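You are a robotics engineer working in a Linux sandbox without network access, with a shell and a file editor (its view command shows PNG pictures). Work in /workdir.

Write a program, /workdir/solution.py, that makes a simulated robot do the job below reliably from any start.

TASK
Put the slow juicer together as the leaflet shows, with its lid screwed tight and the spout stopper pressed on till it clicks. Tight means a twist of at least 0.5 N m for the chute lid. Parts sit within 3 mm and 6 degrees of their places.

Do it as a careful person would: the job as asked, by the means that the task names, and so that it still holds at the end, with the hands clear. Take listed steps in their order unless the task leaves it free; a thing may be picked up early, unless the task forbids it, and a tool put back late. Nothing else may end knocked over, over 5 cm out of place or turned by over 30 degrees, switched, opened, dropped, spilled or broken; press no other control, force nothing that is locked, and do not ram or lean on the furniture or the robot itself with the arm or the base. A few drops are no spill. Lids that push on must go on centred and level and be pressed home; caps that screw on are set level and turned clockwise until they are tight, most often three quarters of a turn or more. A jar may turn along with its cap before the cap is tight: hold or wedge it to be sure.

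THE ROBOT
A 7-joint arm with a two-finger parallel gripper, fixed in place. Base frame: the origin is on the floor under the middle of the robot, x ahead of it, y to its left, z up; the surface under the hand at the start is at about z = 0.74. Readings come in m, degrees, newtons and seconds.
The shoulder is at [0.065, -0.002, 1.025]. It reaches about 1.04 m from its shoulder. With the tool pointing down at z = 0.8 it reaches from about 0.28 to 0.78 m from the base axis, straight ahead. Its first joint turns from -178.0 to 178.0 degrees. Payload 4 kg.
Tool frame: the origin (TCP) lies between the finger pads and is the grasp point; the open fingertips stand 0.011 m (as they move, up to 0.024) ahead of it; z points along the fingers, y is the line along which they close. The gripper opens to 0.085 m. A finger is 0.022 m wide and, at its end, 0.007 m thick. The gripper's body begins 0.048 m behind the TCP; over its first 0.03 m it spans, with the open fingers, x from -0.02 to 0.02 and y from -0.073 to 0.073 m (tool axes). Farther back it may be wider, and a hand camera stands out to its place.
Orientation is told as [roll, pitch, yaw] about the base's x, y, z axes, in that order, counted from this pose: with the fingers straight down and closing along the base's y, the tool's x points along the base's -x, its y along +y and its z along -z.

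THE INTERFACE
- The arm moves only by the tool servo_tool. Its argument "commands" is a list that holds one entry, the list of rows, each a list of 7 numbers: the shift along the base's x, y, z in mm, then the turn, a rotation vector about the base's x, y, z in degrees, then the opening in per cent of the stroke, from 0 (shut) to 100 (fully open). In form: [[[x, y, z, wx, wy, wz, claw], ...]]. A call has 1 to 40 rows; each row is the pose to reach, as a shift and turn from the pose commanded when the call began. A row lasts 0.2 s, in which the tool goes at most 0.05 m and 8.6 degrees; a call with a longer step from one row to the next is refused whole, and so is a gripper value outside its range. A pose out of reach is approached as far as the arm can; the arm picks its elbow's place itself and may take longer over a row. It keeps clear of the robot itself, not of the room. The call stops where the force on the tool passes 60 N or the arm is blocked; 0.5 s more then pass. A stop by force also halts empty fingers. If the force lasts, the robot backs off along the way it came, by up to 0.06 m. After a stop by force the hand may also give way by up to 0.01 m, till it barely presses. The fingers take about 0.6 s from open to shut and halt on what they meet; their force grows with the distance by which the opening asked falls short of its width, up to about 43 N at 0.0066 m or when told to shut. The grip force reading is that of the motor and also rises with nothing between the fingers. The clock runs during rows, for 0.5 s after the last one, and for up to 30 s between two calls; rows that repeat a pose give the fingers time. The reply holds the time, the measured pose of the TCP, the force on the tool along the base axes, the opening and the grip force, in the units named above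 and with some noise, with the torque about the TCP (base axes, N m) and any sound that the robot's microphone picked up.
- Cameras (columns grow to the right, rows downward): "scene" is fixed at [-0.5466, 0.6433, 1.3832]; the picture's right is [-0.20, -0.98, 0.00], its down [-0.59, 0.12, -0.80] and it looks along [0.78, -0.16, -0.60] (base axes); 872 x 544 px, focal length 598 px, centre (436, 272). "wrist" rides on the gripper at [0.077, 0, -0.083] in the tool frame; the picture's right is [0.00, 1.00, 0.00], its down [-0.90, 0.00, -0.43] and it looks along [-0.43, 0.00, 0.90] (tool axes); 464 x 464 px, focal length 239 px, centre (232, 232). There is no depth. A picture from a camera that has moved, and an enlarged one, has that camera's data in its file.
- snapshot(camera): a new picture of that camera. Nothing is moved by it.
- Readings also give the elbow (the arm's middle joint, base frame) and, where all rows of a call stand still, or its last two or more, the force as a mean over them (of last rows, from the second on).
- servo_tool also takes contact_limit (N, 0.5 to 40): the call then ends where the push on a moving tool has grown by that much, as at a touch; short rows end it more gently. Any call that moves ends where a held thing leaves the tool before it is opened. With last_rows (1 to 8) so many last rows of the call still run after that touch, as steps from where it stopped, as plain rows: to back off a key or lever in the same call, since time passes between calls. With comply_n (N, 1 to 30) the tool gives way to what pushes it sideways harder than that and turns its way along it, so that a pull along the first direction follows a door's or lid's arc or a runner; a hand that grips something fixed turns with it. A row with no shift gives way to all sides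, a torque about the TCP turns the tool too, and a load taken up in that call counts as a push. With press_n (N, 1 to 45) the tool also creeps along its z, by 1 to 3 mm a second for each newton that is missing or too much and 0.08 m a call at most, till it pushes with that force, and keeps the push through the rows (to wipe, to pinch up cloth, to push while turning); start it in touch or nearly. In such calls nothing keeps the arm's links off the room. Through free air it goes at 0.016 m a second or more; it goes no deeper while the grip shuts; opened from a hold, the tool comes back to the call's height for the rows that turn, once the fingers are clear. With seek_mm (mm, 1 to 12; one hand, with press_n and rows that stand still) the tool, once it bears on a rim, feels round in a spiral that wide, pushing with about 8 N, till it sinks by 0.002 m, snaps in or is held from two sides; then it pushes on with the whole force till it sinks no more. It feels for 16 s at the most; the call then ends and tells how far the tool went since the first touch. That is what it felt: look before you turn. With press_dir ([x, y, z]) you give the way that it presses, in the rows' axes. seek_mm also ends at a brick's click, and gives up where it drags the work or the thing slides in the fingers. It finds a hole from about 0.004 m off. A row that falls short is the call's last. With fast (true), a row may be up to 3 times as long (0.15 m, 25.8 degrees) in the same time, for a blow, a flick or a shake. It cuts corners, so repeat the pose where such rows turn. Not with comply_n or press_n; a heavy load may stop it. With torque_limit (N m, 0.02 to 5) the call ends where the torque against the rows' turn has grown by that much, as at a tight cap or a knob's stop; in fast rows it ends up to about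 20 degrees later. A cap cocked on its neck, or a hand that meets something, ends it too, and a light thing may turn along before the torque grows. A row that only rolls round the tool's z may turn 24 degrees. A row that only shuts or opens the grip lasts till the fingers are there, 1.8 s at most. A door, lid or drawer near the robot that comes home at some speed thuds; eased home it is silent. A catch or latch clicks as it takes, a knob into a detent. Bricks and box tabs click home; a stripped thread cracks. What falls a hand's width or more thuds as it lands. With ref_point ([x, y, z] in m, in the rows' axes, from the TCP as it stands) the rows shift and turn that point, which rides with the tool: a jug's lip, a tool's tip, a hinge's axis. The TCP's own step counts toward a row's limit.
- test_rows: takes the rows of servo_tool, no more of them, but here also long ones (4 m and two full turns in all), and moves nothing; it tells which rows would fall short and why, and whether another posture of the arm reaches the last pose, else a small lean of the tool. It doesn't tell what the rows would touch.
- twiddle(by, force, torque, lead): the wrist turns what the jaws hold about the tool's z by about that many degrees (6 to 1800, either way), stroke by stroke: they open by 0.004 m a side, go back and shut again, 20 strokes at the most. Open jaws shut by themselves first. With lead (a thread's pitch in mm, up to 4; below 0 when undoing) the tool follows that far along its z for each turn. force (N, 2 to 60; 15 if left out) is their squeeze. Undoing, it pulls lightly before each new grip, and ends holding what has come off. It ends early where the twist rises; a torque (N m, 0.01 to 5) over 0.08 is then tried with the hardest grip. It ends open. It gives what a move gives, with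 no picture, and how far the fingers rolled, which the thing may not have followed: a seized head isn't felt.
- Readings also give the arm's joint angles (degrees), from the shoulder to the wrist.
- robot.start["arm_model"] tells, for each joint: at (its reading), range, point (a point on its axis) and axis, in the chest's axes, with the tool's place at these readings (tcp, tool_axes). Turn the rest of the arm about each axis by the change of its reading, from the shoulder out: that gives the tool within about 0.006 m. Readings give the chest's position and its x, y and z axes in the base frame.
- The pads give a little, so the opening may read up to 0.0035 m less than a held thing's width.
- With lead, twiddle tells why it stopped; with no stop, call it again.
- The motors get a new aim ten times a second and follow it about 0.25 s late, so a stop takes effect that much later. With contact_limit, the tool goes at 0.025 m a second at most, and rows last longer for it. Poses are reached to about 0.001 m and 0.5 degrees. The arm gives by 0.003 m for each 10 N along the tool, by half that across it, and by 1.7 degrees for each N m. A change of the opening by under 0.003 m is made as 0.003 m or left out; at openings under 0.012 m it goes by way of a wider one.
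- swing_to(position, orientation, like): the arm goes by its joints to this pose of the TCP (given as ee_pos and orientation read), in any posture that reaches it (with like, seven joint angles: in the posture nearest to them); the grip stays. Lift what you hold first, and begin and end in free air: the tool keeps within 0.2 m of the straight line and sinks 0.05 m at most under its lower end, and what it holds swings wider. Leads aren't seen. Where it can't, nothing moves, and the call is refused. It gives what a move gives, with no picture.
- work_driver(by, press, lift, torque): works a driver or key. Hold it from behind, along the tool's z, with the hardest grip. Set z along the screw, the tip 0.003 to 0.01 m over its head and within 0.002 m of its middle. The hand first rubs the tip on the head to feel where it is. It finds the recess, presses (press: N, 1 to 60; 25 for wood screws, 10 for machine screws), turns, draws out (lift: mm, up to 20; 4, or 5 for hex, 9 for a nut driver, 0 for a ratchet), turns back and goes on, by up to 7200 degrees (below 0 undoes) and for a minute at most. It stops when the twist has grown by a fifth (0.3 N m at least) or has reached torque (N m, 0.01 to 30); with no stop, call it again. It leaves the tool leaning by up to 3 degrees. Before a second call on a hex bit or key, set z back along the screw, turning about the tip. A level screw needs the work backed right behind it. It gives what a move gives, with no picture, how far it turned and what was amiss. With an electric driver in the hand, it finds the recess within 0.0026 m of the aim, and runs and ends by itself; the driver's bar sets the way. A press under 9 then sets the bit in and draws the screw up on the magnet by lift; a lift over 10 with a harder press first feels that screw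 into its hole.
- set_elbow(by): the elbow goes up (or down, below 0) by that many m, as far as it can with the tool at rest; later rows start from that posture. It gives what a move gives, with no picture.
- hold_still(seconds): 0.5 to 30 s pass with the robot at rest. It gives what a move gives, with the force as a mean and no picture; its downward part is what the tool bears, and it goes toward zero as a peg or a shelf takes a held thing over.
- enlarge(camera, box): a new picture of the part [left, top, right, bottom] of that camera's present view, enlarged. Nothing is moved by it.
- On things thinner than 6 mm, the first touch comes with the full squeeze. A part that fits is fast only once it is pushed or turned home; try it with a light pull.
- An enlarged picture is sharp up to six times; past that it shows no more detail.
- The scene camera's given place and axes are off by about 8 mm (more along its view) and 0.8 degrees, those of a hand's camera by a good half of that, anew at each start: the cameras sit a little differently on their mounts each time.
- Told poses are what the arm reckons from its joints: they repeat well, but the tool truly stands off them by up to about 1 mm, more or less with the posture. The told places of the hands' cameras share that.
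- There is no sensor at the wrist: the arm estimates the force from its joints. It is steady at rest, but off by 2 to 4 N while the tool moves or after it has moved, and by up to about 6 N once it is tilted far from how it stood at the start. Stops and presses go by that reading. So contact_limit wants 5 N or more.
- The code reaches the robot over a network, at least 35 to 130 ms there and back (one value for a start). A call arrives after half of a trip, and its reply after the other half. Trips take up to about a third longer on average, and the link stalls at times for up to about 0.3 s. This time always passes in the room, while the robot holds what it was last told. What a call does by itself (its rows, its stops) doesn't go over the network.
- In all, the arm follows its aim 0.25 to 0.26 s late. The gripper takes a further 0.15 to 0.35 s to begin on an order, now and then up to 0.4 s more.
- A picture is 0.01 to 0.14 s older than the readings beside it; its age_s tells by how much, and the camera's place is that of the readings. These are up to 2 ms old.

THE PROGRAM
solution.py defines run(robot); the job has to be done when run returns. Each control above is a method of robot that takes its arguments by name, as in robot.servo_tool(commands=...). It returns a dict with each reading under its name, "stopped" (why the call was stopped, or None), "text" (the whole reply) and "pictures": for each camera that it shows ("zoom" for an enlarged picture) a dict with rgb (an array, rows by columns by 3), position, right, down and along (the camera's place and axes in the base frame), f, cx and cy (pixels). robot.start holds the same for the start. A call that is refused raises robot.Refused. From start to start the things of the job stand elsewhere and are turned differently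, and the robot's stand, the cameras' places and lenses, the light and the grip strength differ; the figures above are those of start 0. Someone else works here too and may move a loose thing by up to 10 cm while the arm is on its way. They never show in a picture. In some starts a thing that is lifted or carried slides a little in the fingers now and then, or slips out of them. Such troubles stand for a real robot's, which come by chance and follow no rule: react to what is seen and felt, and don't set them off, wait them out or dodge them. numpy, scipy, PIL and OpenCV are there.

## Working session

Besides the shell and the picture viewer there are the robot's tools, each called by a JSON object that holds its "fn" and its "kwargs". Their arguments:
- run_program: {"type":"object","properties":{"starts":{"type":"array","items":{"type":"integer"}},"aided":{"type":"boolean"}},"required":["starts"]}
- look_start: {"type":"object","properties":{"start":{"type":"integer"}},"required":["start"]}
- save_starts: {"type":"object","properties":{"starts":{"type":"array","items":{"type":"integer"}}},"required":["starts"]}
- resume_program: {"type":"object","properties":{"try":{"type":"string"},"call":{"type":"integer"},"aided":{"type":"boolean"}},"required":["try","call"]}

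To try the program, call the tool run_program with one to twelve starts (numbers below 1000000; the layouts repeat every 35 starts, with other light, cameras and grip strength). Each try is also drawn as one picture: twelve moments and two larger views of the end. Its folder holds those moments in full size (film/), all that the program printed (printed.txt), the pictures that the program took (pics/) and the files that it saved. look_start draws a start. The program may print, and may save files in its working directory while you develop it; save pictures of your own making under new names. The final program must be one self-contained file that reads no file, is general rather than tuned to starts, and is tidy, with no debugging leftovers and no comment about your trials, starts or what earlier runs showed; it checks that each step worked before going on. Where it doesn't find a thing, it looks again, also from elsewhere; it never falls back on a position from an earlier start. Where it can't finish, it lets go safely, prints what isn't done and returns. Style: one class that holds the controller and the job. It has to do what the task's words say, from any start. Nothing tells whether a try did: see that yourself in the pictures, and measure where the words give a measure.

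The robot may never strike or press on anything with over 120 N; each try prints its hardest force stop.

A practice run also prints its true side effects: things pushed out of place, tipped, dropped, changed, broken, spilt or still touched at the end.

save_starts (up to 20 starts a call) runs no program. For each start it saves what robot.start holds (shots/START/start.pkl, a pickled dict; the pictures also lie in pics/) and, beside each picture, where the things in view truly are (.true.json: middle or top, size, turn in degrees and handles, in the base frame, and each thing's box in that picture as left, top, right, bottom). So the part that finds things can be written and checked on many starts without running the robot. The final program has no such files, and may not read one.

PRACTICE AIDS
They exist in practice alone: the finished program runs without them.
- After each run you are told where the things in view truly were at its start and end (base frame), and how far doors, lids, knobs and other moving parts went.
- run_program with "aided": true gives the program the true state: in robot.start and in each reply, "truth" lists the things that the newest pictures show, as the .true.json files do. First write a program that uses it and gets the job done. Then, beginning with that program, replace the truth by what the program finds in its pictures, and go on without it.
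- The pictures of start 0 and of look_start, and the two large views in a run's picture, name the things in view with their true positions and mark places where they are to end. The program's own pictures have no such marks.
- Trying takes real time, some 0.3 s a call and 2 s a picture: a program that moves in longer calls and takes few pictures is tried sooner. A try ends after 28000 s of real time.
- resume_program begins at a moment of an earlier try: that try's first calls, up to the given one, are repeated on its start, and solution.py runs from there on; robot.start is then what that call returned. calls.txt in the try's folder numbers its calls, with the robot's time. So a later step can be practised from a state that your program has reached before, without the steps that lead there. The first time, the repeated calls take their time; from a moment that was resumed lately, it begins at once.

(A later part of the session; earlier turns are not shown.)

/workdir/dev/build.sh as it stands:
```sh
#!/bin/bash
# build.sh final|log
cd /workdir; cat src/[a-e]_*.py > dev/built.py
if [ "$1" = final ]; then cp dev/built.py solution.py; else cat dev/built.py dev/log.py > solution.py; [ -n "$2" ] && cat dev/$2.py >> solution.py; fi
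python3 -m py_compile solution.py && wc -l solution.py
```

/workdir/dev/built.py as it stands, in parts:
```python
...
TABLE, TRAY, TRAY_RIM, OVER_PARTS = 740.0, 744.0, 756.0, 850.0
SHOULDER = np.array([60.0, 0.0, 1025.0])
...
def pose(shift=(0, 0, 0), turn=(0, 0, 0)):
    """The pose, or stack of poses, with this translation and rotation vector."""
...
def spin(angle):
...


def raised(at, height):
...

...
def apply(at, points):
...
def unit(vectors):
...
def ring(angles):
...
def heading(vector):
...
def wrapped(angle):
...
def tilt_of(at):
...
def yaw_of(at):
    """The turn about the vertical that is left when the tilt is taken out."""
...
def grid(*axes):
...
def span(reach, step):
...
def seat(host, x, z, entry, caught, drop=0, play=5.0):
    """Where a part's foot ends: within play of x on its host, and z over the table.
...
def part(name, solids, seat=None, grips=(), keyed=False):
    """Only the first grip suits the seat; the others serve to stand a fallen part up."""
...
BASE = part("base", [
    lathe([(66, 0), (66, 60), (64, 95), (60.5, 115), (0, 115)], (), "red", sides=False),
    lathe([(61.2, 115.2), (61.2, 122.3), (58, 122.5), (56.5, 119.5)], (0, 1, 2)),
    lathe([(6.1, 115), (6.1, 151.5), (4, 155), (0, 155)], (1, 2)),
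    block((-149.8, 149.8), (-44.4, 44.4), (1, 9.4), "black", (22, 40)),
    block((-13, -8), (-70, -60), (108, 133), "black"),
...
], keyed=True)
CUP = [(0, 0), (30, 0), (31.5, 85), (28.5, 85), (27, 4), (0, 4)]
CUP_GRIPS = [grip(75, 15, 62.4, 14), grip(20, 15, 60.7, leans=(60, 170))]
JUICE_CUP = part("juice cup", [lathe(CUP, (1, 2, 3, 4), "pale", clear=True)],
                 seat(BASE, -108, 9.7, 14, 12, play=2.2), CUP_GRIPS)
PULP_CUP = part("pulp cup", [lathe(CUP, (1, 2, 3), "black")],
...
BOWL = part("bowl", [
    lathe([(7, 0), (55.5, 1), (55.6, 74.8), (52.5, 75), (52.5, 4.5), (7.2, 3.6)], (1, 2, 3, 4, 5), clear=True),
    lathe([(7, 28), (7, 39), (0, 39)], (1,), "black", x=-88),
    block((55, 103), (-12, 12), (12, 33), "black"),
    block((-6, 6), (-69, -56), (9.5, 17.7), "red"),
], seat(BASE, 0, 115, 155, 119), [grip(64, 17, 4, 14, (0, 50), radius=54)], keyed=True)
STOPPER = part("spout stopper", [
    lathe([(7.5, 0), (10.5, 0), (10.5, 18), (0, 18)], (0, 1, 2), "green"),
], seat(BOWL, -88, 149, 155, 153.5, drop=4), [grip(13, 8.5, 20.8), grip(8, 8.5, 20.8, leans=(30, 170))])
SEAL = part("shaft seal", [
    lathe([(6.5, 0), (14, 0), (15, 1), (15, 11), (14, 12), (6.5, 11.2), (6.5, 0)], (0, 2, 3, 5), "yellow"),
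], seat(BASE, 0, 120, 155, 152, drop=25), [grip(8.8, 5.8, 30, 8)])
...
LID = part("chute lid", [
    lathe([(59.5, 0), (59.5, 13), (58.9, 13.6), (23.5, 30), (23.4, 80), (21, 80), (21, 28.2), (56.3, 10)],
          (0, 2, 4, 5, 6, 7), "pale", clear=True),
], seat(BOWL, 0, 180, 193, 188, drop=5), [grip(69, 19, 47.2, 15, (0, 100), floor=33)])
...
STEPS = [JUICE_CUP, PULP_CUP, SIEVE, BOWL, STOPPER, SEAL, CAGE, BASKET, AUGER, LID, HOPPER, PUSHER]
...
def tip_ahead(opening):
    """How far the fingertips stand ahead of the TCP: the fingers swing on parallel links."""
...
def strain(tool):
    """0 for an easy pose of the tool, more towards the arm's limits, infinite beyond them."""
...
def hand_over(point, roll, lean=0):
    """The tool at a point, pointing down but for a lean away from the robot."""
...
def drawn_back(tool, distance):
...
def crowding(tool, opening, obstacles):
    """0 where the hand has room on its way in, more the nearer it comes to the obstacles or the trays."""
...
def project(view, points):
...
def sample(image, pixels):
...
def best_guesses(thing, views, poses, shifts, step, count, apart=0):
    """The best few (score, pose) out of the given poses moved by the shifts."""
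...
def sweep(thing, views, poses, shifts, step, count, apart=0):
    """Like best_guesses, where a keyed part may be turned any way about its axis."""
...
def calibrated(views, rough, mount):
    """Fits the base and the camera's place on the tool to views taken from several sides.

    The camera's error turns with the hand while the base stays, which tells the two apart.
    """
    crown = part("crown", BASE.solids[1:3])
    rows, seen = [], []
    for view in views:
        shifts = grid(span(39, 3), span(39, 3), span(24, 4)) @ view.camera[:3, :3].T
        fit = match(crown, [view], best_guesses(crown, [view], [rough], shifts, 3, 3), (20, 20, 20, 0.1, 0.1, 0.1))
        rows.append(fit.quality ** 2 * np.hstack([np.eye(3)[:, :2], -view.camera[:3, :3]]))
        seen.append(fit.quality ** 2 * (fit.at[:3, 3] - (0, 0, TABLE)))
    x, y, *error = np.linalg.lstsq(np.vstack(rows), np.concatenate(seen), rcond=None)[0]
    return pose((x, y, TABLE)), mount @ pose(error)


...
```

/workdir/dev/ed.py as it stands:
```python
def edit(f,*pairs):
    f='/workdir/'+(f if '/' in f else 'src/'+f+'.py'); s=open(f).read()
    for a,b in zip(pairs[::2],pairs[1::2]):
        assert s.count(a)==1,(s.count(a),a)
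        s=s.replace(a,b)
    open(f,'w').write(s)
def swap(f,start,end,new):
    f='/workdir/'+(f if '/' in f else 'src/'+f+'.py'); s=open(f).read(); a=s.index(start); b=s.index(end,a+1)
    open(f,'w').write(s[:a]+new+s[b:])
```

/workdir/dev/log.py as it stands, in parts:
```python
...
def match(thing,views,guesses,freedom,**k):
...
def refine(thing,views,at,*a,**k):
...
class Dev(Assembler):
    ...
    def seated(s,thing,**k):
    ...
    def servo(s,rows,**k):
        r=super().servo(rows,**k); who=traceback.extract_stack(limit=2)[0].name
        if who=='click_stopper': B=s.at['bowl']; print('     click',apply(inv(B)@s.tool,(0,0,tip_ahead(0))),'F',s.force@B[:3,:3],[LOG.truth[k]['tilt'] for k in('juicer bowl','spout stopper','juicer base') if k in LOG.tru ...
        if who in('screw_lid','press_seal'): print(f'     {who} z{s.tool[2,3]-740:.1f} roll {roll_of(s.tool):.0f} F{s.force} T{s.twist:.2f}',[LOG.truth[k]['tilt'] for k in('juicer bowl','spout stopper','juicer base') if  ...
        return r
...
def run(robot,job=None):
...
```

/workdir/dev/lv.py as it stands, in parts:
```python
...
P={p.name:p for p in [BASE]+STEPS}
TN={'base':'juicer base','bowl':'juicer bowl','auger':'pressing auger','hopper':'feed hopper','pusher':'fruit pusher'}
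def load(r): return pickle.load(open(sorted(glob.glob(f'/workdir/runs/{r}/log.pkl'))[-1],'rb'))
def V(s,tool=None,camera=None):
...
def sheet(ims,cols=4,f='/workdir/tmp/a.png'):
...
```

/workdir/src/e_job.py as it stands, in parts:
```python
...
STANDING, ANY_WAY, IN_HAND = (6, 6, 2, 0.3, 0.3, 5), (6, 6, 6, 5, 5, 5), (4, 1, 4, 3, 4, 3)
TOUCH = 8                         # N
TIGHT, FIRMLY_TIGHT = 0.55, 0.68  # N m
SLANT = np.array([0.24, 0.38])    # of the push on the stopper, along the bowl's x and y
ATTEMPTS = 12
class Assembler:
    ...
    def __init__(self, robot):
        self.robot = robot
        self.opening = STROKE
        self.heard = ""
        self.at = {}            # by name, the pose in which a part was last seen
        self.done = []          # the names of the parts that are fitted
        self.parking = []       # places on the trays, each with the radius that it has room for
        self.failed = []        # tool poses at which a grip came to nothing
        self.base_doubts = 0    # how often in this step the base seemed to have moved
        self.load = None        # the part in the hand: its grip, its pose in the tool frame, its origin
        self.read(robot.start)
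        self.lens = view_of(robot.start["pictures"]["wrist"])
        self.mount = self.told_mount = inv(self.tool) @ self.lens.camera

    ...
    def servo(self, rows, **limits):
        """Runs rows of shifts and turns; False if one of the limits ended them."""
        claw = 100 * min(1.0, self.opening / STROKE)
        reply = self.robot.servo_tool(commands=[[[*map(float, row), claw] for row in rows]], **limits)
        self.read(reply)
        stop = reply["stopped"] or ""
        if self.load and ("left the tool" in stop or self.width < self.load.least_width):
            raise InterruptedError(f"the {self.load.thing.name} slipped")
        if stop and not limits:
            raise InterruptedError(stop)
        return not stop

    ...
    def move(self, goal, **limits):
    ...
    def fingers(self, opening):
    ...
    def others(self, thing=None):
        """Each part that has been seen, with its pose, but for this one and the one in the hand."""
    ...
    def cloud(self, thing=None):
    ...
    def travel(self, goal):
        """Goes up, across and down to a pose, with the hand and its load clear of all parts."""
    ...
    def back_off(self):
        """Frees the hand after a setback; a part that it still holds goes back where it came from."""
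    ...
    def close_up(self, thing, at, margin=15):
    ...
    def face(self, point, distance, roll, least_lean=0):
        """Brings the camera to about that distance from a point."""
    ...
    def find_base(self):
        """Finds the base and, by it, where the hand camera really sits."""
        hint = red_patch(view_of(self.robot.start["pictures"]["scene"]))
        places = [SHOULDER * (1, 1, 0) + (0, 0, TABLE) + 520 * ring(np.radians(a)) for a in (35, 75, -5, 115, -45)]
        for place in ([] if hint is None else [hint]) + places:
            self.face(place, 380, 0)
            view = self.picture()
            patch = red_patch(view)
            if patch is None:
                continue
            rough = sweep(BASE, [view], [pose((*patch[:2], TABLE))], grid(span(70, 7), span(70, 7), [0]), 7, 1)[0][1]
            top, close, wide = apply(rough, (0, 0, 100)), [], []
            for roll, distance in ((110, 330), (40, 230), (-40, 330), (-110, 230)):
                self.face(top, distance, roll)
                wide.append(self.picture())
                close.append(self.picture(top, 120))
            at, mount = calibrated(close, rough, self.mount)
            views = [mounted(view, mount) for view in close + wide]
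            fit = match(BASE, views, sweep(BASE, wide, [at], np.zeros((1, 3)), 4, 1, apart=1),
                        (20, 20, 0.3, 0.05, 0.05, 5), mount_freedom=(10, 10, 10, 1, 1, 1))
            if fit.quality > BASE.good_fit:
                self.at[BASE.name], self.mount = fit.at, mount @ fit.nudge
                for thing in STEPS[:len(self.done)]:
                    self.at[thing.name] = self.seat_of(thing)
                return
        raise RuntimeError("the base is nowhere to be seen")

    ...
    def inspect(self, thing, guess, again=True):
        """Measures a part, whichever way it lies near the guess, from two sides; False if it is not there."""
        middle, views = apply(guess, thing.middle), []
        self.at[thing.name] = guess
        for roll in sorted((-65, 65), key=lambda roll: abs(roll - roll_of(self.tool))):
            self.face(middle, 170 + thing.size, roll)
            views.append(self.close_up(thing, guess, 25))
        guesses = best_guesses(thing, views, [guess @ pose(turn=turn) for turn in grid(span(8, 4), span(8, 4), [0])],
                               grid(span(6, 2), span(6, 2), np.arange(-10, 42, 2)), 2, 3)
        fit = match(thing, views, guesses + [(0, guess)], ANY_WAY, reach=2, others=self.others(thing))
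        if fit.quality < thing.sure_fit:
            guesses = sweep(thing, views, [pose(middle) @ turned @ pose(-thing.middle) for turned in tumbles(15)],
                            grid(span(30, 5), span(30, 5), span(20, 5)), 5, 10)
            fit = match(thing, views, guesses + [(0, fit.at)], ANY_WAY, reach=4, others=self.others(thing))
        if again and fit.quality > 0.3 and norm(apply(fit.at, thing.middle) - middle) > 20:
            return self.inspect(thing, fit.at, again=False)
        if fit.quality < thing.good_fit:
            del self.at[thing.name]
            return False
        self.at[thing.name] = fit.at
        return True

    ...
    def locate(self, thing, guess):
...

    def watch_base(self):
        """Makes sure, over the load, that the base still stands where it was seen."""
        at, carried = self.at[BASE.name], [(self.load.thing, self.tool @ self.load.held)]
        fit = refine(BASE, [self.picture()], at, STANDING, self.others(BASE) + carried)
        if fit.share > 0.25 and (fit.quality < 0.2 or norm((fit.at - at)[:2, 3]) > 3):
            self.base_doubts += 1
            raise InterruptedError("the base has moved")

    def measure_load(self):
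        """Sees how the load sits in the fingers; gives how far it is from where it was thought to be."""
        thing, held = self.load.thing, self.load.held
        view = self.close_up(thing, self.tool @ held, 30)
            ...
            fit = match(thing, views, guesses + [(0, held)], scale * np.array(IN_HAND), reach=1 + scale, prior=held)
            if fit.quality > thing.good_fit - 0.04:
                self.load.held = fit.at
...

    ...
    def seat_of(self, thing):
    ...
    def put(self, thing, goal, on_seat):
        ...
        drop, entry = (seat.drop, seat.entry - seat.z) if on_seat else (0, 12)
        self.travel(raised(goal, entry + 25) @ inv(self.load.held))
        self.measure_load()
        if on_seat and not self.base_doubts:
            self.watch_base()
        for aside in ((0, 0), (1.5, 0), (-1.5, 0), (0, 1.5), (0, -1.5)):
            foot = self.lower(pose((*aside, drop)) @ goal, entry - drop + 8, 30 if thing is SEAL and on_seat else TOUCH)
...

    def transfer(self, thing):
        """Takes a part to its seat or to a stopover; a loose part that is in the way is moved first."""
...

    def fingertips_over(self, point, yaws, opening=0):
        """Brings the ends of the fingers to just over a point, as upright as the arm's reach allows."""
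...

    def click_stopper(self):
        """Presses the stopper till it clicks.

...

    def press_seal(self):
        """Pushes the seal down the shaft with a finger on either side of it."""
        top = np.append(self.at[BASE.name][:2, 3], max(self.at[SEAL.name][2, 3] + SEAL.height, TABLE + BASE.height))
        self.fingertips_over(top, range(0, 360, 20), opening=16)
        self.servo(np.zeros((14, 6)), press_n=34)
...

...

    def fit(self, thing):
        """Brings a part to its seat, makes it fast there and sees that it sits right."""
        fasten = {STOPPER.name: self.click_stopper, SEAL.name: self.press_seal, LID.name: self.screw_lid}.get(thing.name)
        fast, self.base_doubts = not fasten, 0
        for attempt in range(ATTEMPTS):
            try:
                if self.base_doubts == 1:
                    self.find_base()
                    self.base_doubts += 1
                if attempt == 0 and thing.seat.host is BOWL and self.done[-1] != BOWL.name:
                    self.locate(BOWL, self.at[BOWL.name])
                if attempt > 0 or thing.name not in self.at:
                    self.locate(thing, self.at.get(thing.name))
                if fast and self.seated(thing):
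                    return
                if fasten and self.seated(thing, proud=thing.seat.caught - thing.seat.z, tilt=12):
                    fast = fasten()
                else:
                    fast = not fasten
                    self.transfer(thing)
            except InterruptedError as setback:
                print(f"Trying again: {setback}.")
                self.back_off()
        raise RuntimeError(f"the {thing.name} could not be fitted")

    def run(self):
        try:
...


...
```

```bash
cd /workdir && for k in 0 15 3 12; do echo == $k; grep -A45 "^SPOUT" runs/030_start$k/printed.txt | grep -v "pick spout\|measure_load" | awk '/SHAFT/{exit} {print} /plan spout/{if(++n==2)exit}' | cut -c1-110 | tail -n +5; done
```

```text
== 0
    #44 c152 inspect spout stopper q0.82 s1.0 e[ 0.1 -0.1 -0.1] t0/0
  seated spout stopper True [0.6 0.5 0.9] t0.1 {'proud': 4.5, 'tilt': 12}
     click [-85.6   5.1  39.1] F [-0.8 -1.   1.1] [0, 0, 0]
     click [-83.9   4.6  53.7] F [0.  0.9 1.1] [0, 0, 0]
     click [-83.7   5.   53.3] F [-1.5 -0.   5.5] [0, 0, 0]
     click [-83.8   5.3  53.2] F [-3.2 -2.4  9.1] [0, 1, 0]
     click [-83.8   5.4  53.2] F [-3.9 -3.6 12.6] [0, 1, 0]
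     click [-83.8   5.5  53.1] F [-3.8 -4.8 16. ] [0, 1, 0]
     click [-83.9   5.7  52.9] F [-5.1 -7.3 19.6] [0, 2, 0]
     click [-83.8   5.8  52.7] F [-6.4 -7.5 23.1] [1, 2, 0]
     click [-83.7   6.   52.3] F [-6.6 -8.8 26.4] [1, 3, 0]
   heard snap 229.9
     click [-84.1   6.   51.6] F [-7.3 -9.6 29.2] [1, 4, 0]
     click [-84.    4.1  55.6] F [0.3 1.6 0. ] [0, 0, 0]
    #45 c175 inspect spout stopper q0.78 s1.0 e[-0.4  0.6 -0.4] t0/0
  seated spout stopper False [ 2.2  4.9 -0.4] t0.2 
  seated spout stopper False [ 2.2  4.9 -0.4] t0.2 {'proud': 4.5, 'tilt': 12}
  plan spout stopper cost 0.0 z13 lean 0 tool 0/0 roll -35/-25 seat True tilt 0 0.1s
== 15
    #42 c150 inspect spout stopper q0.66 s1.0 e[0.6 0.2 0.1] t0/0
  seated spout stopper True [-0.8 -0.8  1.1] t0.1 {'proud': 4.5, 'tilt': 12}
     click [-85.    4.7  39.3] F [-1.7 -1.6  0.5] [0, 0, 0]
     click [-84.    3.8  53.7] F [ 0.6 -0.7  1.5] [0, 0, 0]
     click [-84.1   3.6  52.7] F [-0.4 -1.9  3.5] [0, 0, 0]
     click [-84.2   3.8  51.9] F [-0.9 -2.2  7. ] [1, 0, 0]
     click [-84.4   4.1  51.4] F [-1.9 -1.4  7.4] [2, 1, 0]
     click [-84.2   5.6  48.9] F [-3.8 -1.3  6.2] [5, 1, 0]
     click [-84.8   6.3  47.2] F [-4.5 -2.9  8.3] [7, 1, 0]
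     click [-85.6   6.8  46.2] F [-3.9 -2.8 10.3] [9, 2, 0]
   TRUE MOVE juicer bowl [-3.  0. -7.] 0 1.0
     click [-83.7   3.7  55.4] F [-1.5  0.5  0.1] [0, 0, 0]
    #43 c171 inspect spout stopper q0.52 s1.0 e[ 0.5  0.2 -0.5] t1/0
    #44 c171 inspect spout stopper q0.49 s1.0 e[ 0.3  0.2 -0.4] t2/0
  seated spout stopper True [-0.3  2.4  0.6] t1.7 {'proud': 4.5, 'tilt': 12}
     click [-86.1   5.2  39.4] F [-0.8 -1.7  1.3] [0, 0, 0]
     click [-84.8   6.   53.5] F [-0.1 -0.6  1.6] [0, 0, 0]
     click [-85.    5.9  52.5] F [ 1.1 -0.5  5. ] [0, 0, 0]
     click [-84.9   6.3  52.3] F [-0.8 -2.1  6.4] [0, 1, 0]
     click [-84.8   6.7  52.1] F [-2.2 -4.   9.7] [0, 2, 0]
     click [-84.8   6.7  51.8] F [-3.1 -4.1 12.7] [0, 2, 0]
   heard snap 267.3
     click [-85.1   6.5  51.2] F [-3.7 -5.6 14.7] [0, 3, 0]
     click [-85.3   5.5  55.2] F [-0.2  0.7  0.7] [0, 0, 0]
    #45 c191 inspect spout stopper q0.64 s0.9 e[-0.6  0.6 -0.4] t0/0
  seated spout stopper False [ 2.2  4.7 -0.4] t0.2 
  seated spout stopper False [ 2.2  4.7 -0.4] t0.2 {'proud': 4.5, 'tilt': 12}
  plan spout stopper cost 0.0 z13 lean 0 tool 0/0 roll 3/-4 seat True tilt 0 0.1s
== 3
    #47 c154 inspect spout stopper q0.56 s1.0 e[ 0.2 -0.  -0.8] t0/0
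    #48 c154 inspect spout stopper q0.55 s1.0 e[ 0.1 -0.2 -0.7] t1/0
  seated spout stopper True [0.9 0.5 0.3] t0.5 {'proud': 4.5, 'tilt': 12}
     click [-86.5   3.   38.9] F [-2.2 -0.1 -0.3] [0, 0, 0]
     click [-84.6   2.3  53.6] F [ 0.  -0.4  3.5] [0, 0, 0]
     click [-84.1   3.2  53.5] F [-2.1 -1.7  5.3] [0, 0, 0]
     click [-84.1   3.3  53.4] F [-3.1 -3.   7.7] [0, 0, 0]
     click [-84.2   3.4  53.3] F [-3.7 -3.6  9.9] [0, 1, 0]
     click [-84.9   3.5  52.9] F [-2.3 -3.6 12. ] [1, 1, 0]
     click [-84.9   3.8  52.6] F [-4.8 -6.1 14.4] [1, 1, 0]
     click [-85.    3.8  52.4] F [-4.4 -5.8 16.8] [1, 1, 0]
     click [-85.7   3.7  51.3] F [-3.3 -5.9 16.6] [3, 2, 0]
     click [-85.6   3.9  51. ] F [-6.  -7.5 18.5] [3, 3, 0]
     click [-85.9   3.6  50.7] F [-5.8 -7.6 20.9] [3, 3, 0]
   TRUE MOVE juicer bowl [11.  3. 14.] 20 -5.0
   heard snap 245.3
     click [-88.   13.2  41.6] F [-5.5 -1.1  8.9] [20, 18, 0]
   TRUE MOVE juicer bowl [-13.  -2. -16.] 0 5.0
     click [-83.9   2.5  56.4] F [-1.  -0.5  0.3] [0, 0, 0]
    #49 c179 inspect spout stopper q0.63 s1.0 e[ 0.4 -0.3 -0.9] t1/0
  seated spout stopper True [-0.6  0.3 -0.9] t0.6 
== 12
    #58 c212 inspect spout stopper q0.79 s1.0 e[-0.2  0.6 -1.6] t0/0
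  seated spout stopper True [-0.3 -0.7 -0.6] t0.3 {'proud': 4.5, 'tilt': 12}
     click [-86.8   3.4  38.2] F [-2.2 -0.3  1.5] [0, 0, 0]
     click [-84.1   3.7  52. ] F [-1.   1.   1.8] [0, 0, 0]
     click [-83.7   5.7  51.8] F [-0.4 -1.3  5.2] [0, 0, 0]
     click [-83.5   6.2  51.6] F [-3.2 -2.9  5.7] [1, 1, 0]
     click [-83.5   6.4  51.4] F [-3.3 -4.2  9.7] [1, 1, 0]
     click [-83.5   6.7  51.4] F [-4.3 -6.1 12.2] [1, 2, 0]
     click [-83.4   6.7  51.2] F [-5.4 -4.6 14. ] [1, 2, 0]
     click [-83.2   7.2  50.7] F [-6.4 -8.  16.3] [1, 4, 0]
     click [-83.3   7.3  50.4] F [-5.3 -7.4 19.3] [1, 5, 0]
   heard snap 351.4
     click [-83.6   8.7  49. ] F [-7.9 -5.  18.6] [2, 4, 0]
     click [-83.9   4.   53.1] F [-0.6 -0.8  0.2] [0, 0, 0]
    #59 c235 inspect spout stopper q0.81 s1.0 e[-0.1  0.2 -0.8] t0/0
  seated spout stopper True [ 1.9  1.5 -0.8] t0.5 
```

```bash
cd /workdir && for k in 8 11 12 13 17; do echo == $k; grep -B2 -A2 "base has moved" runs/030_start$k/printed.txt | cut -c1-110; done; grep -h watch_base runs/030_*/printed.txt runs/026_*/printed.txt | awk '{print $3}' | sort | awk '{a[NR]=$1} END{print NR, a[1],a[5],a[10],a[20],a[40],a[int(NR/2)]}'; tail -3 runs/030_start17/calls.txt | cut -c1-300
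```

```text
== 8
    #37 c118 measure_load bowl q0.43 s0.5 e[ 1.3 -0.  -0.2] t0/0 y1
    p66 watch_base q0.00 s0.6 [ 0.2 -0.5 -0.3]
Trying again: the base has moved.
    #38 c138 find_base base q0.55 s1.0 e[ 0.5 -0.2  0.5] t0/0 y0
    #39 c142 inspect bowl q0.50 s1.0 e[ 1.6 -1.8 -0. ] t0/0 y0
== 11
    #22 c49 measure_load juice cup q0.73 s0.8 e[-0.3 -0.3  1. ] t1/0
    p36 watch_base q0.06 s0.3 [-0.1  0.1  0.7]
Trying again: the base has moved.
    #23 c69 find_base base q0.62 s1.0 e[-0.1 -0.   0.5] t0/0 y-0
    #24 c73 inspect juice cup q0.56 s1.0 e[ 0.8 -0.2 -0.5] t0/0
== 12
    #38 c119 measure_load bowl q0.50 s0.5 e[ 0.9 -1.8  1.1] t1/1 y0
    p67 watch_base q0.00 s0.7 [-0.3 -0.7  0.2]
Trying again: the base has moved.
    #39 c139 find_base base q0.56 s1.0 e[-0.5  0.5  0.5] t0/0 y1
    #40 c143 inspect bowl q0.49 s1.0 e[ 0.2 -1.2 -0.1] t0/0 y-0
== 13
    #35 c116 measure_load bowl q0.44 s0.5 e[ 0.5 -0.9 -0. ] t1/1 y-0
    p64 watch_base q0.00 s0.6 [-0.3  0.  -0.1]
Trying again: the base has moved.
    #36 c136 find_base base q0.56 s1.0 e[-0.6 -0.   0.5] t0/0 y0
    #37 c140 inspect bowl q0.52 s1.0 e[ 0.2 -1.7  0.2] t0/0 y0
--
    #94 c394 measure_load pusher q0.57 s0.6 e[-0.1  0.6  1. ] t0/0
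    p180 watch_base q0.20 s0.3 [ 0.8 -0.3  0. ]
Trying again: the base has moved.
    #95 c416 find_base base q0.11 s1.0 e[17.4  5.6  0.5] t0/0 y-144
Stopped: the base is nowhere to be seen. Not fitted: pusher
== 17
    #40 c121 measure_load bowl q0.44 s0.5 e[ 1.7 -0.   0.9] t1/1 y0
    p69 watch_base q0.07 s0.6 [-0.1 -0.2 -0.2]
Trying again: the base has moved.
    #41 c141 find_base base q0.54 s1.0 e[0.5 0.3 0.5] t0/0 y-0
    #42 c145 inspect bowl q0.47 s1.0 e[ 0.8 -0.6  0.8] t0/0 y0
--
    #79 c309 measure_load auger q0.58 s0.5 e[ 0.5 -0.2 -0.1] t0/0
    p148 watch_base q0.19 s0.4 [0.1 0.5 0.2]
Trying again: the base has moved.
    #80 c331 find_base base q0.12 s1.0 e[ 83.6 -19.    0.5] t0/0 y160
Stopped: row 1 steps farther than a row can; nothing moved. Not fitted: auger, chute lid, hopper, pusher
214 q0.00 q0.07 q0.22 q0.32 q0.40 q0.54
339 519.0 s servo_tool
340 519.1 s snapshot
341 519.1 s snapshot
```

```bash
cd /workdir && cat > tmp/u2.py <<'E'
import sys,json,glob; sys.path.insert(0,'dev')
from lv import *
R={}
for d in sorted(glob.glob('runs/026_*')+glob.glob('runs/030_*')):
    if d[-10:] in('030_start0','30_start15'): continue
    S,F,m=load(d[5:]); T=S[-1]['truth']; b=T['juicer base']; B=pose((*np.array(b['centre'][:2])*1e3,740),(0,0,b['yaw'])); E=S[-1]['at']['base']
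    R.setdefault('base est',[]).append([*apply(inv(B),E[:3,3])[:2],wrapped(yaw_of(E)-b['yaw'])])
    for n,p in P.items():
        t=T[TN.get(n,n)]; c=np.array(t['centre'])*1e3
        if norm(apply(inv(B),c)[:2])<130: R.setdefault(n,[]).append([*apply(inv(B),c)[:2],*apply(inv(E),c)[:2],*apply(inv(E)@S[-1]['at'].get(n,np.eye(4)),p.middle)[:2]])
for n,v in R.items(): v=np.array(v); print(n.ljust(16),len(v),np.median(v,0),v.std(0))
E
python3 tmp/u2.py; grep -B3 -A12 "not to be made" runs/030_start12/printed.txt | cut -c1-110 | head -8; awk '/^AUGER/{p=1} /^CHUTE/{p=0} p' runs/030_start8/printed.txt | cut -c1-120
```

```text
base est         18 [-0.23  1.97  0.01] [0.59 0.33 0.42]
base             18 [ 0.    0.    0.26 -1.99  0.    0.  ] [0.   0.   0.57 0.32 0.   0.  ]
juice cup        18 [-108.18    2.24 -107.99    0.28 -108.02   -0.07] [0.68 1.17 0.74 0.93 0.61 0.49]
pulp cup         18 [108.07   2.2  108.    -0.21 107.96  -0.03] [0.78 1.14 0.79 0.66 0.45 0.39]
foam sieve       18 [-108.26    2.44 -107.87    0.3  -107.97    0.  ] [1.2  1.23 1.22 1.02 1.03 0.82]
bowl             18 [-0.19 -4.41  0.03 -6.29  0.78  0.33] [0.46 0.86 0.47 0.84 0.56 0.56]
spout stopper    18 [-86.71   4.88 -86.55   3.17 -86.8    2.37] [0.43 1.18 0.54 1.41 0.68 1.62]
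shaft seal       16 [-0.16  2.21 -0.01  0.33 -0.14  0.15] [0.59 0.62 0.73 0.55 0.65 0.38]
wiper cage       16 [1.05 2.1  1.24 0.07 1.41 0.17] [0.84 1.05 1.04 1.08 0.95 0.86]
strainer basket  16 [0.41 2.19 0.35 0.2  0.58 0.36] [0.94 1.18 1.12 1.2  1.16 1.19]
auger            15 [-0.15  1.8   0.4  -0.32 -0.06 -0.35] [0.75 0.65 0.7  0.68 0.41 0.41]
chute lid        15 [1.1  2.18 1.19 0.13 1.39 0.37] [0.5  0.79 0.51 0.73 0.21 0.53]
hopper           15 [1.33 2.43 1.46 0.21 1.56 0.24] [0.59 1.05 0.54 1.03 0.37 0.79]
pusher           14 [1.11 2.07 1.33 0.03 1.57 0.36] [0.6  0.97 0.6  0.93 0.37 0.81]
    #43 c151 pick bowl q0.48 s0.7 e[-0.2 -1.1  0.9] t0/0 y0
    #44 c156 measure_load bowl q0.35 s0.5 e[-1.3 -0.8  0.8] t3/1 y-1
    #45 c156 measure_load bowl q0.35 s0.6 e[ 2.1 -1.1  0.6] t3/1 y1
Trying again: the bowl is not to be made out in the fingers.
    #46 c165 inspect bowl q0.48 s1.0 e[ 0.3 -1.1 -0.2] t0/0 y-0
  plan bowl cost 5.6 z64 lean 20 tool 20/20 roll -30/-8 seat True tilt 0 0.2s
    #47 c167 pick bowl q0.51 s0.8 e[ 0.2 -1.  -0.2] t0/0 y-0
    #48 c170 pick bowl q0.51 s0.8 e[ 0.1 -0.9  0.8] t0/0 y-0
AUGER 449.0
  plan auger cost 0.0 z56.5 lean 0 tool 0/0 roll -0/3 seat True tilt 0 0.1s
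    #74 c297 pick auger q0.67 s1.0 e[ 0.1 -0.4  0.1] t0/0
    #75 c300 pick auger q0.65 s1.0 e[ 0.  -0.2  0.3] t0/0
    #76 c303 pick auger q0.61 s0.8 e[ 0.2 -0.2  0.3] t0/0
   STOP stopped in row 4: the held thing left the tool; the commanded pose is now the measured one 464.0 [424.4 126.7 95
Trying again: the auger slipped.
    #77 c314 inspect auger q0.17 s1.0 e[  5.4  17.  127.2] t16/0
    #78 c314 inspect auger q0.29 s1.0 e[  9.8  -3.3 106. ] t162/0
  SEARCH auger [424.3 127.1 876.3] 476.7
    #79 c322 inspect auger q0.60 s1.0 e[-0.3  0.   1.9] t159/0
  plan auger cost 58.3 z34 lean 100 tool 59/50 roll -80/62 seat False tilt 50 0.4s
Trying again: the arm fell short.
    #80 c328 inspect auger q0.62 s1.0 e[0.  0.2 2.7] t158/0
  plan auger cost 59.2 z34 lean 110 tool 50/60 roll 99/-77 seat False tilt 50 0.5s
    #81 c330 pick auger q0.46 s1.0 e[-1.3  0.1  2.3] t158/0
    #82 c333 pick auger q0.32 s1.0 e[ 40.  -37.1   0.8] t158/0
Trying again: the auger has moved.
    #83 c338 inspect auger q0.04 s1.0 e[ 42.  -32.3  43.8] t148/0
    #84 c338 inspect auger q0.30 s1.0 e[ 24.3 -34.3   7.9] t75/0
    #85 c342 inspect auger q0.34 s1.0 e[ 21.  -26.9  45.5] t79/0
    #86 c342 inspect auger q0.66 s1.0 e[-0.6 -0.1  0. ] t0/0
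  plan auger cost 0.0 z56.5 lean 0 tool 0/0 roll -4/5 seat True tilt 0 0.1s
    #87 c344 pick auger q0.66 s1.0 e[-0.3 -0.3 -0. ] t0/0
    #88 c347 pick auger q0.68 s1.0 e[-0.3 -0.1 -0.1] t0/0
    #89 c350 pick auger q0.61 s0.9 e[-0.1  0.1 -0. ] t0/0
    #90 c355 measure_load auger q0.55 s0.5 e[ 0.8 -0.9  0.2] t1/0
    p167 watch_base q0.31 s0.4 [-0.3  0.2 -0.3]
    #91 c358 measure_load auger q0.54 s0.5 e[-0.   0.1  0.7] t0/0
  lowered auger 0.3 F[-1.1 -1.   4.1]
    #92 c366 inspect auger q0.60 s1.0 e[-0.3 -0.7 -0.2] t1/0
    #93 c366 inspect auger q0.60 s1.0 e[-0.3 -0.7 -0.2] t1/0
  seated auger True [-0.1  0.3 -0.2] t0.5 
```

```bash
cd /workdir && cat > tmp/u3.py <<'E'
import sys,json,glob; sys.path.insert(0,'dev')
from lv import *
Q={}
D={}
for d in sorted(glob.glob('runs/026_*')+glob.glob('runs/030_*')):
    if d[-10:] in('030_start0','30_start15','030_start8'): continue
    S,F,m=load(d[5:])
    for f in F:
        if f['q']>.3: Q.setdefault((f['name'],f['who']),[]).append(f['q'])
        if f['q']>.4 and f['name'] in('bowl','chute lid','auger') and f['who']!='spot':
            D.setdefault((f['name'],f['who']),[]).append((f,[(S[n],t,c) for n,t,c in f['views']]))
for n in P: print(n.ljust(16),*[f"{w[:7]} {np.percentile(Q[n,w],[0,10,50])}" for w in('spot','pick','measure_load','inspect') if (n,w) in Q])
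ims=[]
for name in('bowl','chute lid','auger'):
  p=P[name]
  for who in('pick','measure_load','inspect'):
    rs=np.arange(2,66,.5); zs=np.arange(-6,88,.5); H=np.zeros((len(zs),len(rs))); N=H.copy()
    L=D[name,who]
    for f,vs in L[::len(L)//14+1]:
      for s,t,c in vs:
        v=V(s,t,c); a=np.linspace(0,2*np.pi,48,endpoint=False)
        pts=(rs[None,:,None,None]*ring(a)+zs[:,None,None,None]*np.array([0,0,1])).reshape(-1,48,3); tan=ring(a+np.pi/2)@f['at'][:3,:3].T
        pts=apply(f['at'],pts); eye=v.camera[:3,3]; nr=unit(np.cross(pts-eye,tan)); px=norm(pts.mean((0,1))-eye)/v.f
        I=[sample(v.image,project(v,pts+k*px*nr)) for k in(-2,-1,0,1,2)]; g=norm(I[3]-I[1],axis=-1); ok=sample(v.free,project(v,pts))>.99
        pk=(g>=norm(I[2]-I[0],axis=-1))&(g>=norm(I[4]-I[2],axis=-1))
        H+=(ok*pk*g*g/(g*g+20)).sum(1).reshape(H.shape); N+=ok.sum(1).reshape(H.shape)
    im=cv2.applyColorMap(np.uint8(np.clip(H/(N+1)/.8,0,1)*255),cv2.COLORMAP_INFERNO); im=cv2.resize(im,None,fx=2.5,fy=2.5)
    for r,z in np.vstack([s.circles for s in p.solids if s.faces is None and not s.centre.any()]): cv2.circle(im,(int((r-2)*5+1),int((z+6)*5+1)),3,(0,255,0),1)
    ims.append(im[::-1])
sheet(ims,5)
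E
python3 tmp/u3.py
```

```text
base            
juice cup        spot [0.55 0.57 0.62] pick [0.53 0.57 0.61] measure [0.54 0.59 0.66] inspect [0.3  0.32 0.64]
pulp cup         spot [0.69 0.72 0.77] pick [0.66 0.72 0.76] measure [0.6  0.69 0.75] inspect [0.54 0.65 0.74]
foam sieve       spot [0.71 0.74 0.77] pick [0.74 0.77 0.8 ] measure [0.68 0.72 0.75] inspect [0.51 0.6  0.73]
bowl             spot [0.5  0.51 0.54] pick [0.43 0.47 0.51] measure [0.35 0.44 0.5 ] inspect [0.47 0.49 0.53]
spout stopper    spot [0.76 0.76 0.8 ] pick [0.68 0.73 0.79] measure [0.68 0.69 0.73] inspect [0.55 0.67 0.78]
shaft seal       spot [0.7  0.74 0.78] pick [0.71 0.74 0.77] measure [0.69 0.71 0.73] inspect [0.51 0.65 0.79]
wiper cage       spot [0.65 0.69 0.72] pick [0.69 0.69 0.71] measure [0.65 0.66 0.69] inspect [0.6  0.61 0.68]
strainer basket  spot [0.62 0.67 0.71] pick [0.66 0.68 0.71] measure [0.61 0.65 0.67] inspect [0.6  0.61 0.64]
auger            spot [0.55 0.58 0.65] pick [0.63 0.66 0.69] measure [0.49 0.55 0.59] inspect [0.55 0.58 0.66]
chute lid        spot [0.53 0.54 0.58] pick [0.48 0.52 0.57] measure [0.41 0.42 0.46] inspect [0.47 0.49 0.51]
hopper           spot [0.73 0.73 0.74] pick [0.63 0.66 0.72] measure [0.65 0.66 0.68] inspect [0.57 0.61 0.72]
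pusher           spot [0.62 0.63 0.68] pick [0.63 0.69 0.72] measure [0.54 0.57 0.63] inspect [0.66 0.69 0.75]
```

View /workdir/tmp/a.png

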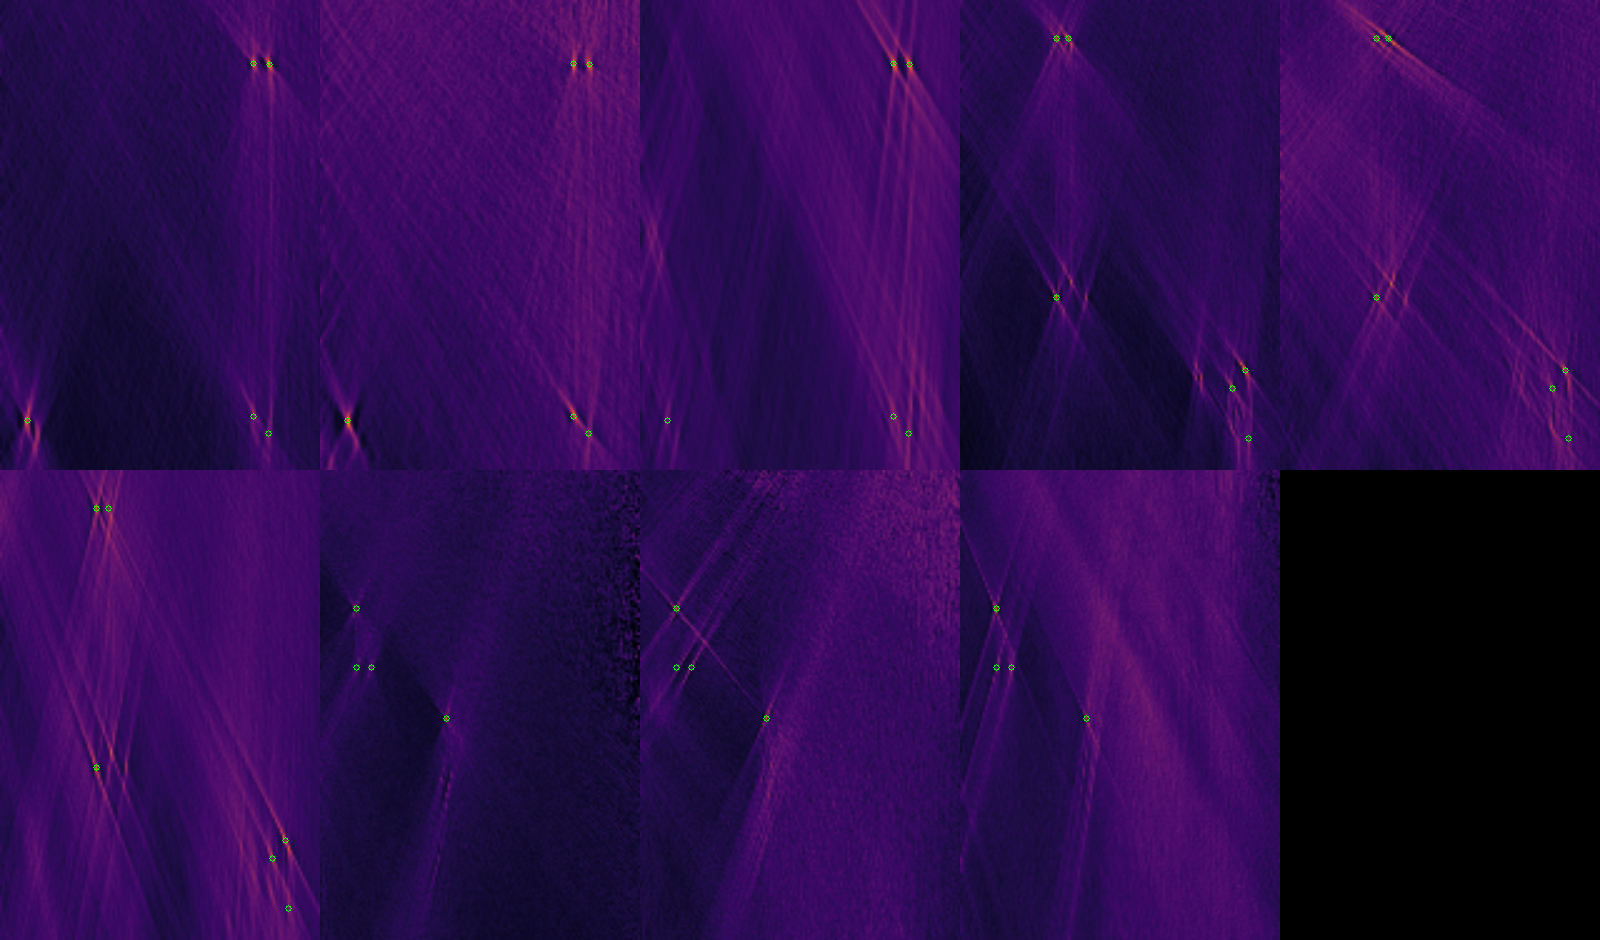

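```bash
cd /workdir && PYTHONPATH=dev python3 - <<'E'
from ed import *
swap('e_job','    def click_stopper','    def press_seal','''    def bear_down(self, bowl, idle, lead):
        """Pushes at a slant, harder and harder, till the stopper clicks or something else gives."""
        moved, touched = np.zeros(3), self.tool[2, 3]
        for _ in range(24):
            force = (self.force - idle) @ bowl
            if "snap" in self.heard or norm(self.force) > 50 or self.tool[2, 3] < touched - 4:
                break
            aside = np.clip(0.7 * (SLANT * (force[2] + lead) + force[:2]), 0, 3)
            step = bowl @ (*aside, -2.2)
            moved += step
            self.servo([(*step, 0, 0, 0)])
        self.servo([(*(-moved * share), 0, 0, 0) for share in (0.25, 0.5, 0.75, 0.9)])

    def click_stopper(self):
        """Presses the stopper till it clicks: held in the fingers, then harder with their ends.

        A straight push would tip the bowl. So its tab is first turned against the base's fork,
        and the push is slanted to keep it wedged there.
        """
        bowl, release = spin(yaw_of(self.at[BOWL.name]))[:3, :3], STOPPER.grips[0].release
        top, way = apply(self.at[STOPPER.name], (0, 0, STOPPER.height)), unit(bowl[:, :2] @ SLANT)
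        if "snap" not in self.heard:
            self.fingertips_at(top - (0, 0, 11), heading(way) + np.array([90, -90]), release)
            idle, before = self.force, self.tool
            self.fingers(0)
            self.servo([(*(way * shift), 0, 0, 0) for shift in (3, 6, 9, 12)], contact_limit=TOUCH)
            self.bear_down(bowl, idle, lead=14)
            self.fingers(release)
            top[:2] += (self.tool - before)[:2, 3]
            self.move(raised(self.tool, 30))
        if "snap" not in self.heard:
            self.fingertips_at(top + (0, 0, 0.5), yaw_of(bowl) + np.array([20, 200]), 0)
            self.bear_down(bowl, self.force, lead=4)
            self.move(raised(self.tool, 30))
        return "snap" in self.heard

''')
swap('e_job','    def fingertips_over','    def bear_down','''    def fingertips_at(self, point, yaws, opening):
        """Brings the ends of the fingers down to a point, as upright as the arm's reach allows."""
        obstacles, choices, outward = cKDTree(self.cloud()), [], heading(point - SHOULDER)
        for yaw, lean in grid(yaws, range(0, 40, 2)):
            tool = drawn_back(hand_over(point + (0, 0, lean / 8), yaw - outward, lean), tip_ahead(opening))
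            choices.append((lean / 2 + strain(raised(tool, 25)) + crowding(raised(tool, 25), opening, obstacles), tool))
        tool, self.opening = min(choices, key=lambda choice: choice[0])[1], opening
        self.travel(raised(tool, 28))
        self.move(tool, contact_limit=TOUCH)

''')
swap('e_job','    def watch_base','    def measure_load','''    def watch_base(self):
        """Makes sure that the base, while it is bare and loose, still stands where it was seen."""
        at = self.at[BASE.name]
        self.face(apply(at, BASE.middle), 400, 0)
        fit = refine(CROWN, [self.close_up(CROWN, at)], at, STANDING)
        if fit.quality < 0.3 or norm((fit.at - at)[:2, 3]) > 2.5:
            self.base_moved = True
            raise InterruptedError("the base has moved")

''')
edit('e_job','self.fingertips_over(top, range(0, 360, 20), opening=16)','self.fingertips_at(top + (0, 0, 3), range(0, 360, 20), 16)',
'[0.24, 0.38]','[0.27, 0.42]',
'''        reply = self.robot.servo_tool(commands=[[[*map(float, row), claw] for row in rows]], **limits)
''','''        try:
            reply = self.robot.servo_tool(commands=[[[*map(float, row), claw] for row in rows]], **limits)
        except self.robot.Refused as refusal:
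            raise InterruptedError(str(refusal)) from refusal
''',
"        self.base_doubts = 0    # how often in this step the base seemed to have moved\n","        self.base_moved = False\n",
'''        self.travel(raised(goal, entry + 25) @ inv(self.load.held))
        self.measure_load()
        if on_seat and not self.base_doubts:
            self.watch_base()
''','''        if on_seat and not self.done:
            self.watch_base()
        self.travel(raised(goal, entry + 25) @ inv(self.load.held))
        self.measure_load()
''',
'''                for thing in STEPS[:len(self.done)]:
                    self.at[thing.name] = self.seat_of(thing)
''','''                self.base_moved = False
''',
'''            if fit.quality > thing.good_fit - 0.04:''','''            if fit.quality > thing.good_fit - 0.035 * scale:''',
'''            fit = match(thing, views, guesses + [(0, fit.at)], ANY_WAY, reach=4, others=self.others(thing))
''','''            upright = np.append(middle[:2], TRAY) + grid(span(30, 3), span(30, 3), (-4, 0))
            guesses += sweep(thing, views, [np.eye(4)], upright, 3, 2)
            fit = match(thing, views, guesses + [(0, fit.at)], ANY_WAY, reach=4, others=self.others(thing))
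''','if fit.quality < thing.sure_fit:','if fit.quality < thing.sure_fit or tilt_of(fit.at) > 10:')
swap('e_job','    def fit(self','    def run(self','''    def fit(self, thing):
        """Brings a part to its seat, makes it fast there and sees that it sits right."""
        fasten = {STOPPER.name: self.click_stopper, SEAL.name: self.press_seal, LID.name: self.screw_lid}.get(thing.name)
        fast = False
        for attempt in range(ATTEMPTS):
            try:
                if self.base_moved:
                    self.find_base()
                if attempt == 0 and thing.seat.host is BOWL and self.done[-1] != BOWL.name:
                    self.locate(BOWL, self.at[BOWL.name])
                if attempt > 0 or thing.name not in self.at:
                    self.locate(thing, self.at.get(thing.name))
                if (fast or not fasten) and self.seated(thing):
                    return
                if fasten and self.seated(thing, proud=thing.seat.caught - thing.seat.z, tilt=12):
                    fast = fasten()
                elif not fast:
                    self.transfer(thing)
            except InterruptedError as setback:
                print(f"Trying again: {setback}.")
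                self.back_off()
        raise RuntimeError(f"the {thing.name} could not be fitted")

''')
edit('b_parts','seat(BOWL, -88, 149, 155, 153.5, drop=4), [grip','seat(BOWL, -88, 149, 155, 153.5, drop=4, play=12),\n    [grip','-108, 9.7, 14, 12, play=2.2','-108, 9.7, 14, 12, play=1.8',' 108, 9.7, 14, 12, play=2.2',' 108, 9.7, 14, 12, play=1.8',
'CUP = [(0, 0)','CROWN = part("top of the base", BASE.solids[1:3])\nCUP = [(0, 0)')
edit('d_sight','    crown = part("crown", BASE.solids[1:3])\n','','match(crown, [view], best_guesses(crown,','match(CROWN, [view], best_guesses(CROWN,')
edit('dev/log.py',"if who=='click_stopper'","if who=='bear_down'")
E
dev/build.sh log; grep -A8 "call.*\|" runs/030_start8/calls.txt | sed -n '322,326p' | cut -c1-200; grep -h "inspect juice cup q0.[34]" runs/0{26,30}_*/printed.txt; awk '/^JUICE/{p=1} /^PULP/{p=0} p' runs/030_start18/printed.txt | cut -c1-120 | head -16; grep -h "screw_lid" runs/030_start{3,10}/printed.txt | cut -c1-70
```

```text
1283 solution.py
322 499.0 s enlarge
323 506.2 s servo_tool
324 508.6 s servo_tool
325 511.9 s servo_tool
326 511.9 s enlarge
    #22 c50 inspect juice cup q0.30 s1.0 e[  79.7 -295.2    9.1] t63/0
    #23 c54 inspect juice cup q0.32 s1.0 e[  74.  -296.2   -0.6] t63/0
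    #24 c54 inspect juice cup q0.31 s1.0 e[  79.4 -290.6   14.7] t63/0
    #25 c58 inspect juice cup q0.30 s1.0 e[  78.5 -291.7   10.9] t63/0
    #26 c58 inspect juice cup q0.32 s1.0 e[  75.6 -298.4   -2.3] t63/0
JUICE CUP 36.7
  plan juice cup cost 5.0 z75 lean 20 tool 20/20 roll 3/-6 seat True tilt 0 0.1s
    #18 c37 pick juice cup q0.10 s1.0 e[-21.1 -49.9  -0.2] t0/0
Trying again: the juice cup has moved.
    #19 c42 inspect juice cup q0.13 s1.0 e[-17.1 -41.2  38.2] t8/0
    #20 c42 inspect juice cup q0.25 s1.0 e[-4.6 -9.5 -3.8] t14/0
  SEARCH juice cup [-23.9 777.5 744.5] 54.0
    #21 c50 inspect juice cup q0.28 s1.0 e[  94.8 -320.    -4.2] t63/0
    #22 c50 inspect juice cup q0.30 s1.0 e[  79.7 -295.2    9.1] t63/0
    #23 c54 inspect juice cup q0.32 s1.0 e[  74.  -296.2   -0.6] t63/0
    #24 c54 inspect juice cup q0.31 s1.0 e[  79.4 -290.6   14.7] t63/0
    #25 c58 inspect juice cup q0.30 s1.0 e[  78.5 -291.7   10.9] t63/0
    #26 c58 inspect juice cup q0.32 s1.0 e[  75.6 -298.4   -2.3] t63/0
    #27 c62 inspect juice cup q0.57 s1.0 e[-0.4 -0.1  0.8] t0/0
  plan juice cup cost 7.3 z75 lean 25 tool 25/25 roll 2/4 seat True tilt 0 0.1s
    #28 c64 pick juice cup q0.58 s1.0 e[-0.5 -0.4  0.8] t0/0
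     screw_lid z247.4 roll -18 F[1.7 1.8 0.4] T-0.03 [0, 0, 0]
     screw_lid z247.3 roll -21 F[2.2 0.  0.3] T0.58 [0, 0, 0]
     screw_lid z247.2 roll -25 F[2.2 0.7 1. ] T0.59 [0, 0, 0]
     screw_lid z247.1 roll -29 F[ 1.8 -1.3  0. ] T0.51 [0, 0, 0]
     screw_lid z247.1 roll -33 F[ 3.  -0.5  1.4] T0.72 [0, 0, 0]
     screw_lid z247.1 roll -37 F[1.3 1.9 0.2] T0.61 [0, 0, 0]
     screw_lid z247.3 roll -41 F[2.5 0.4 0.5] T0.67 [0, 0, 0]
     screw_lid z247.2 roll -45 F[3.6 1.8 1.7] T0.95 [0, 0, 0]
     screw_lid z247.4 roll -24 F[ 1.1 -1.1 -0.2] T0.07 [0, 0, 0]
     screw_lid z247.4 roll -27 F[ 1.4 -2.1  1.2] T0.50 [0, 0, 0]
     screw_lid z247.3 roll -31 F[ 3.4 -3.1  0.1] T0.69 [0, 0, 0]
     screw_lid z247.3 roll -35 F[ 1.9 -2.7  0.3] T0.88 [0, 0, 0]
```

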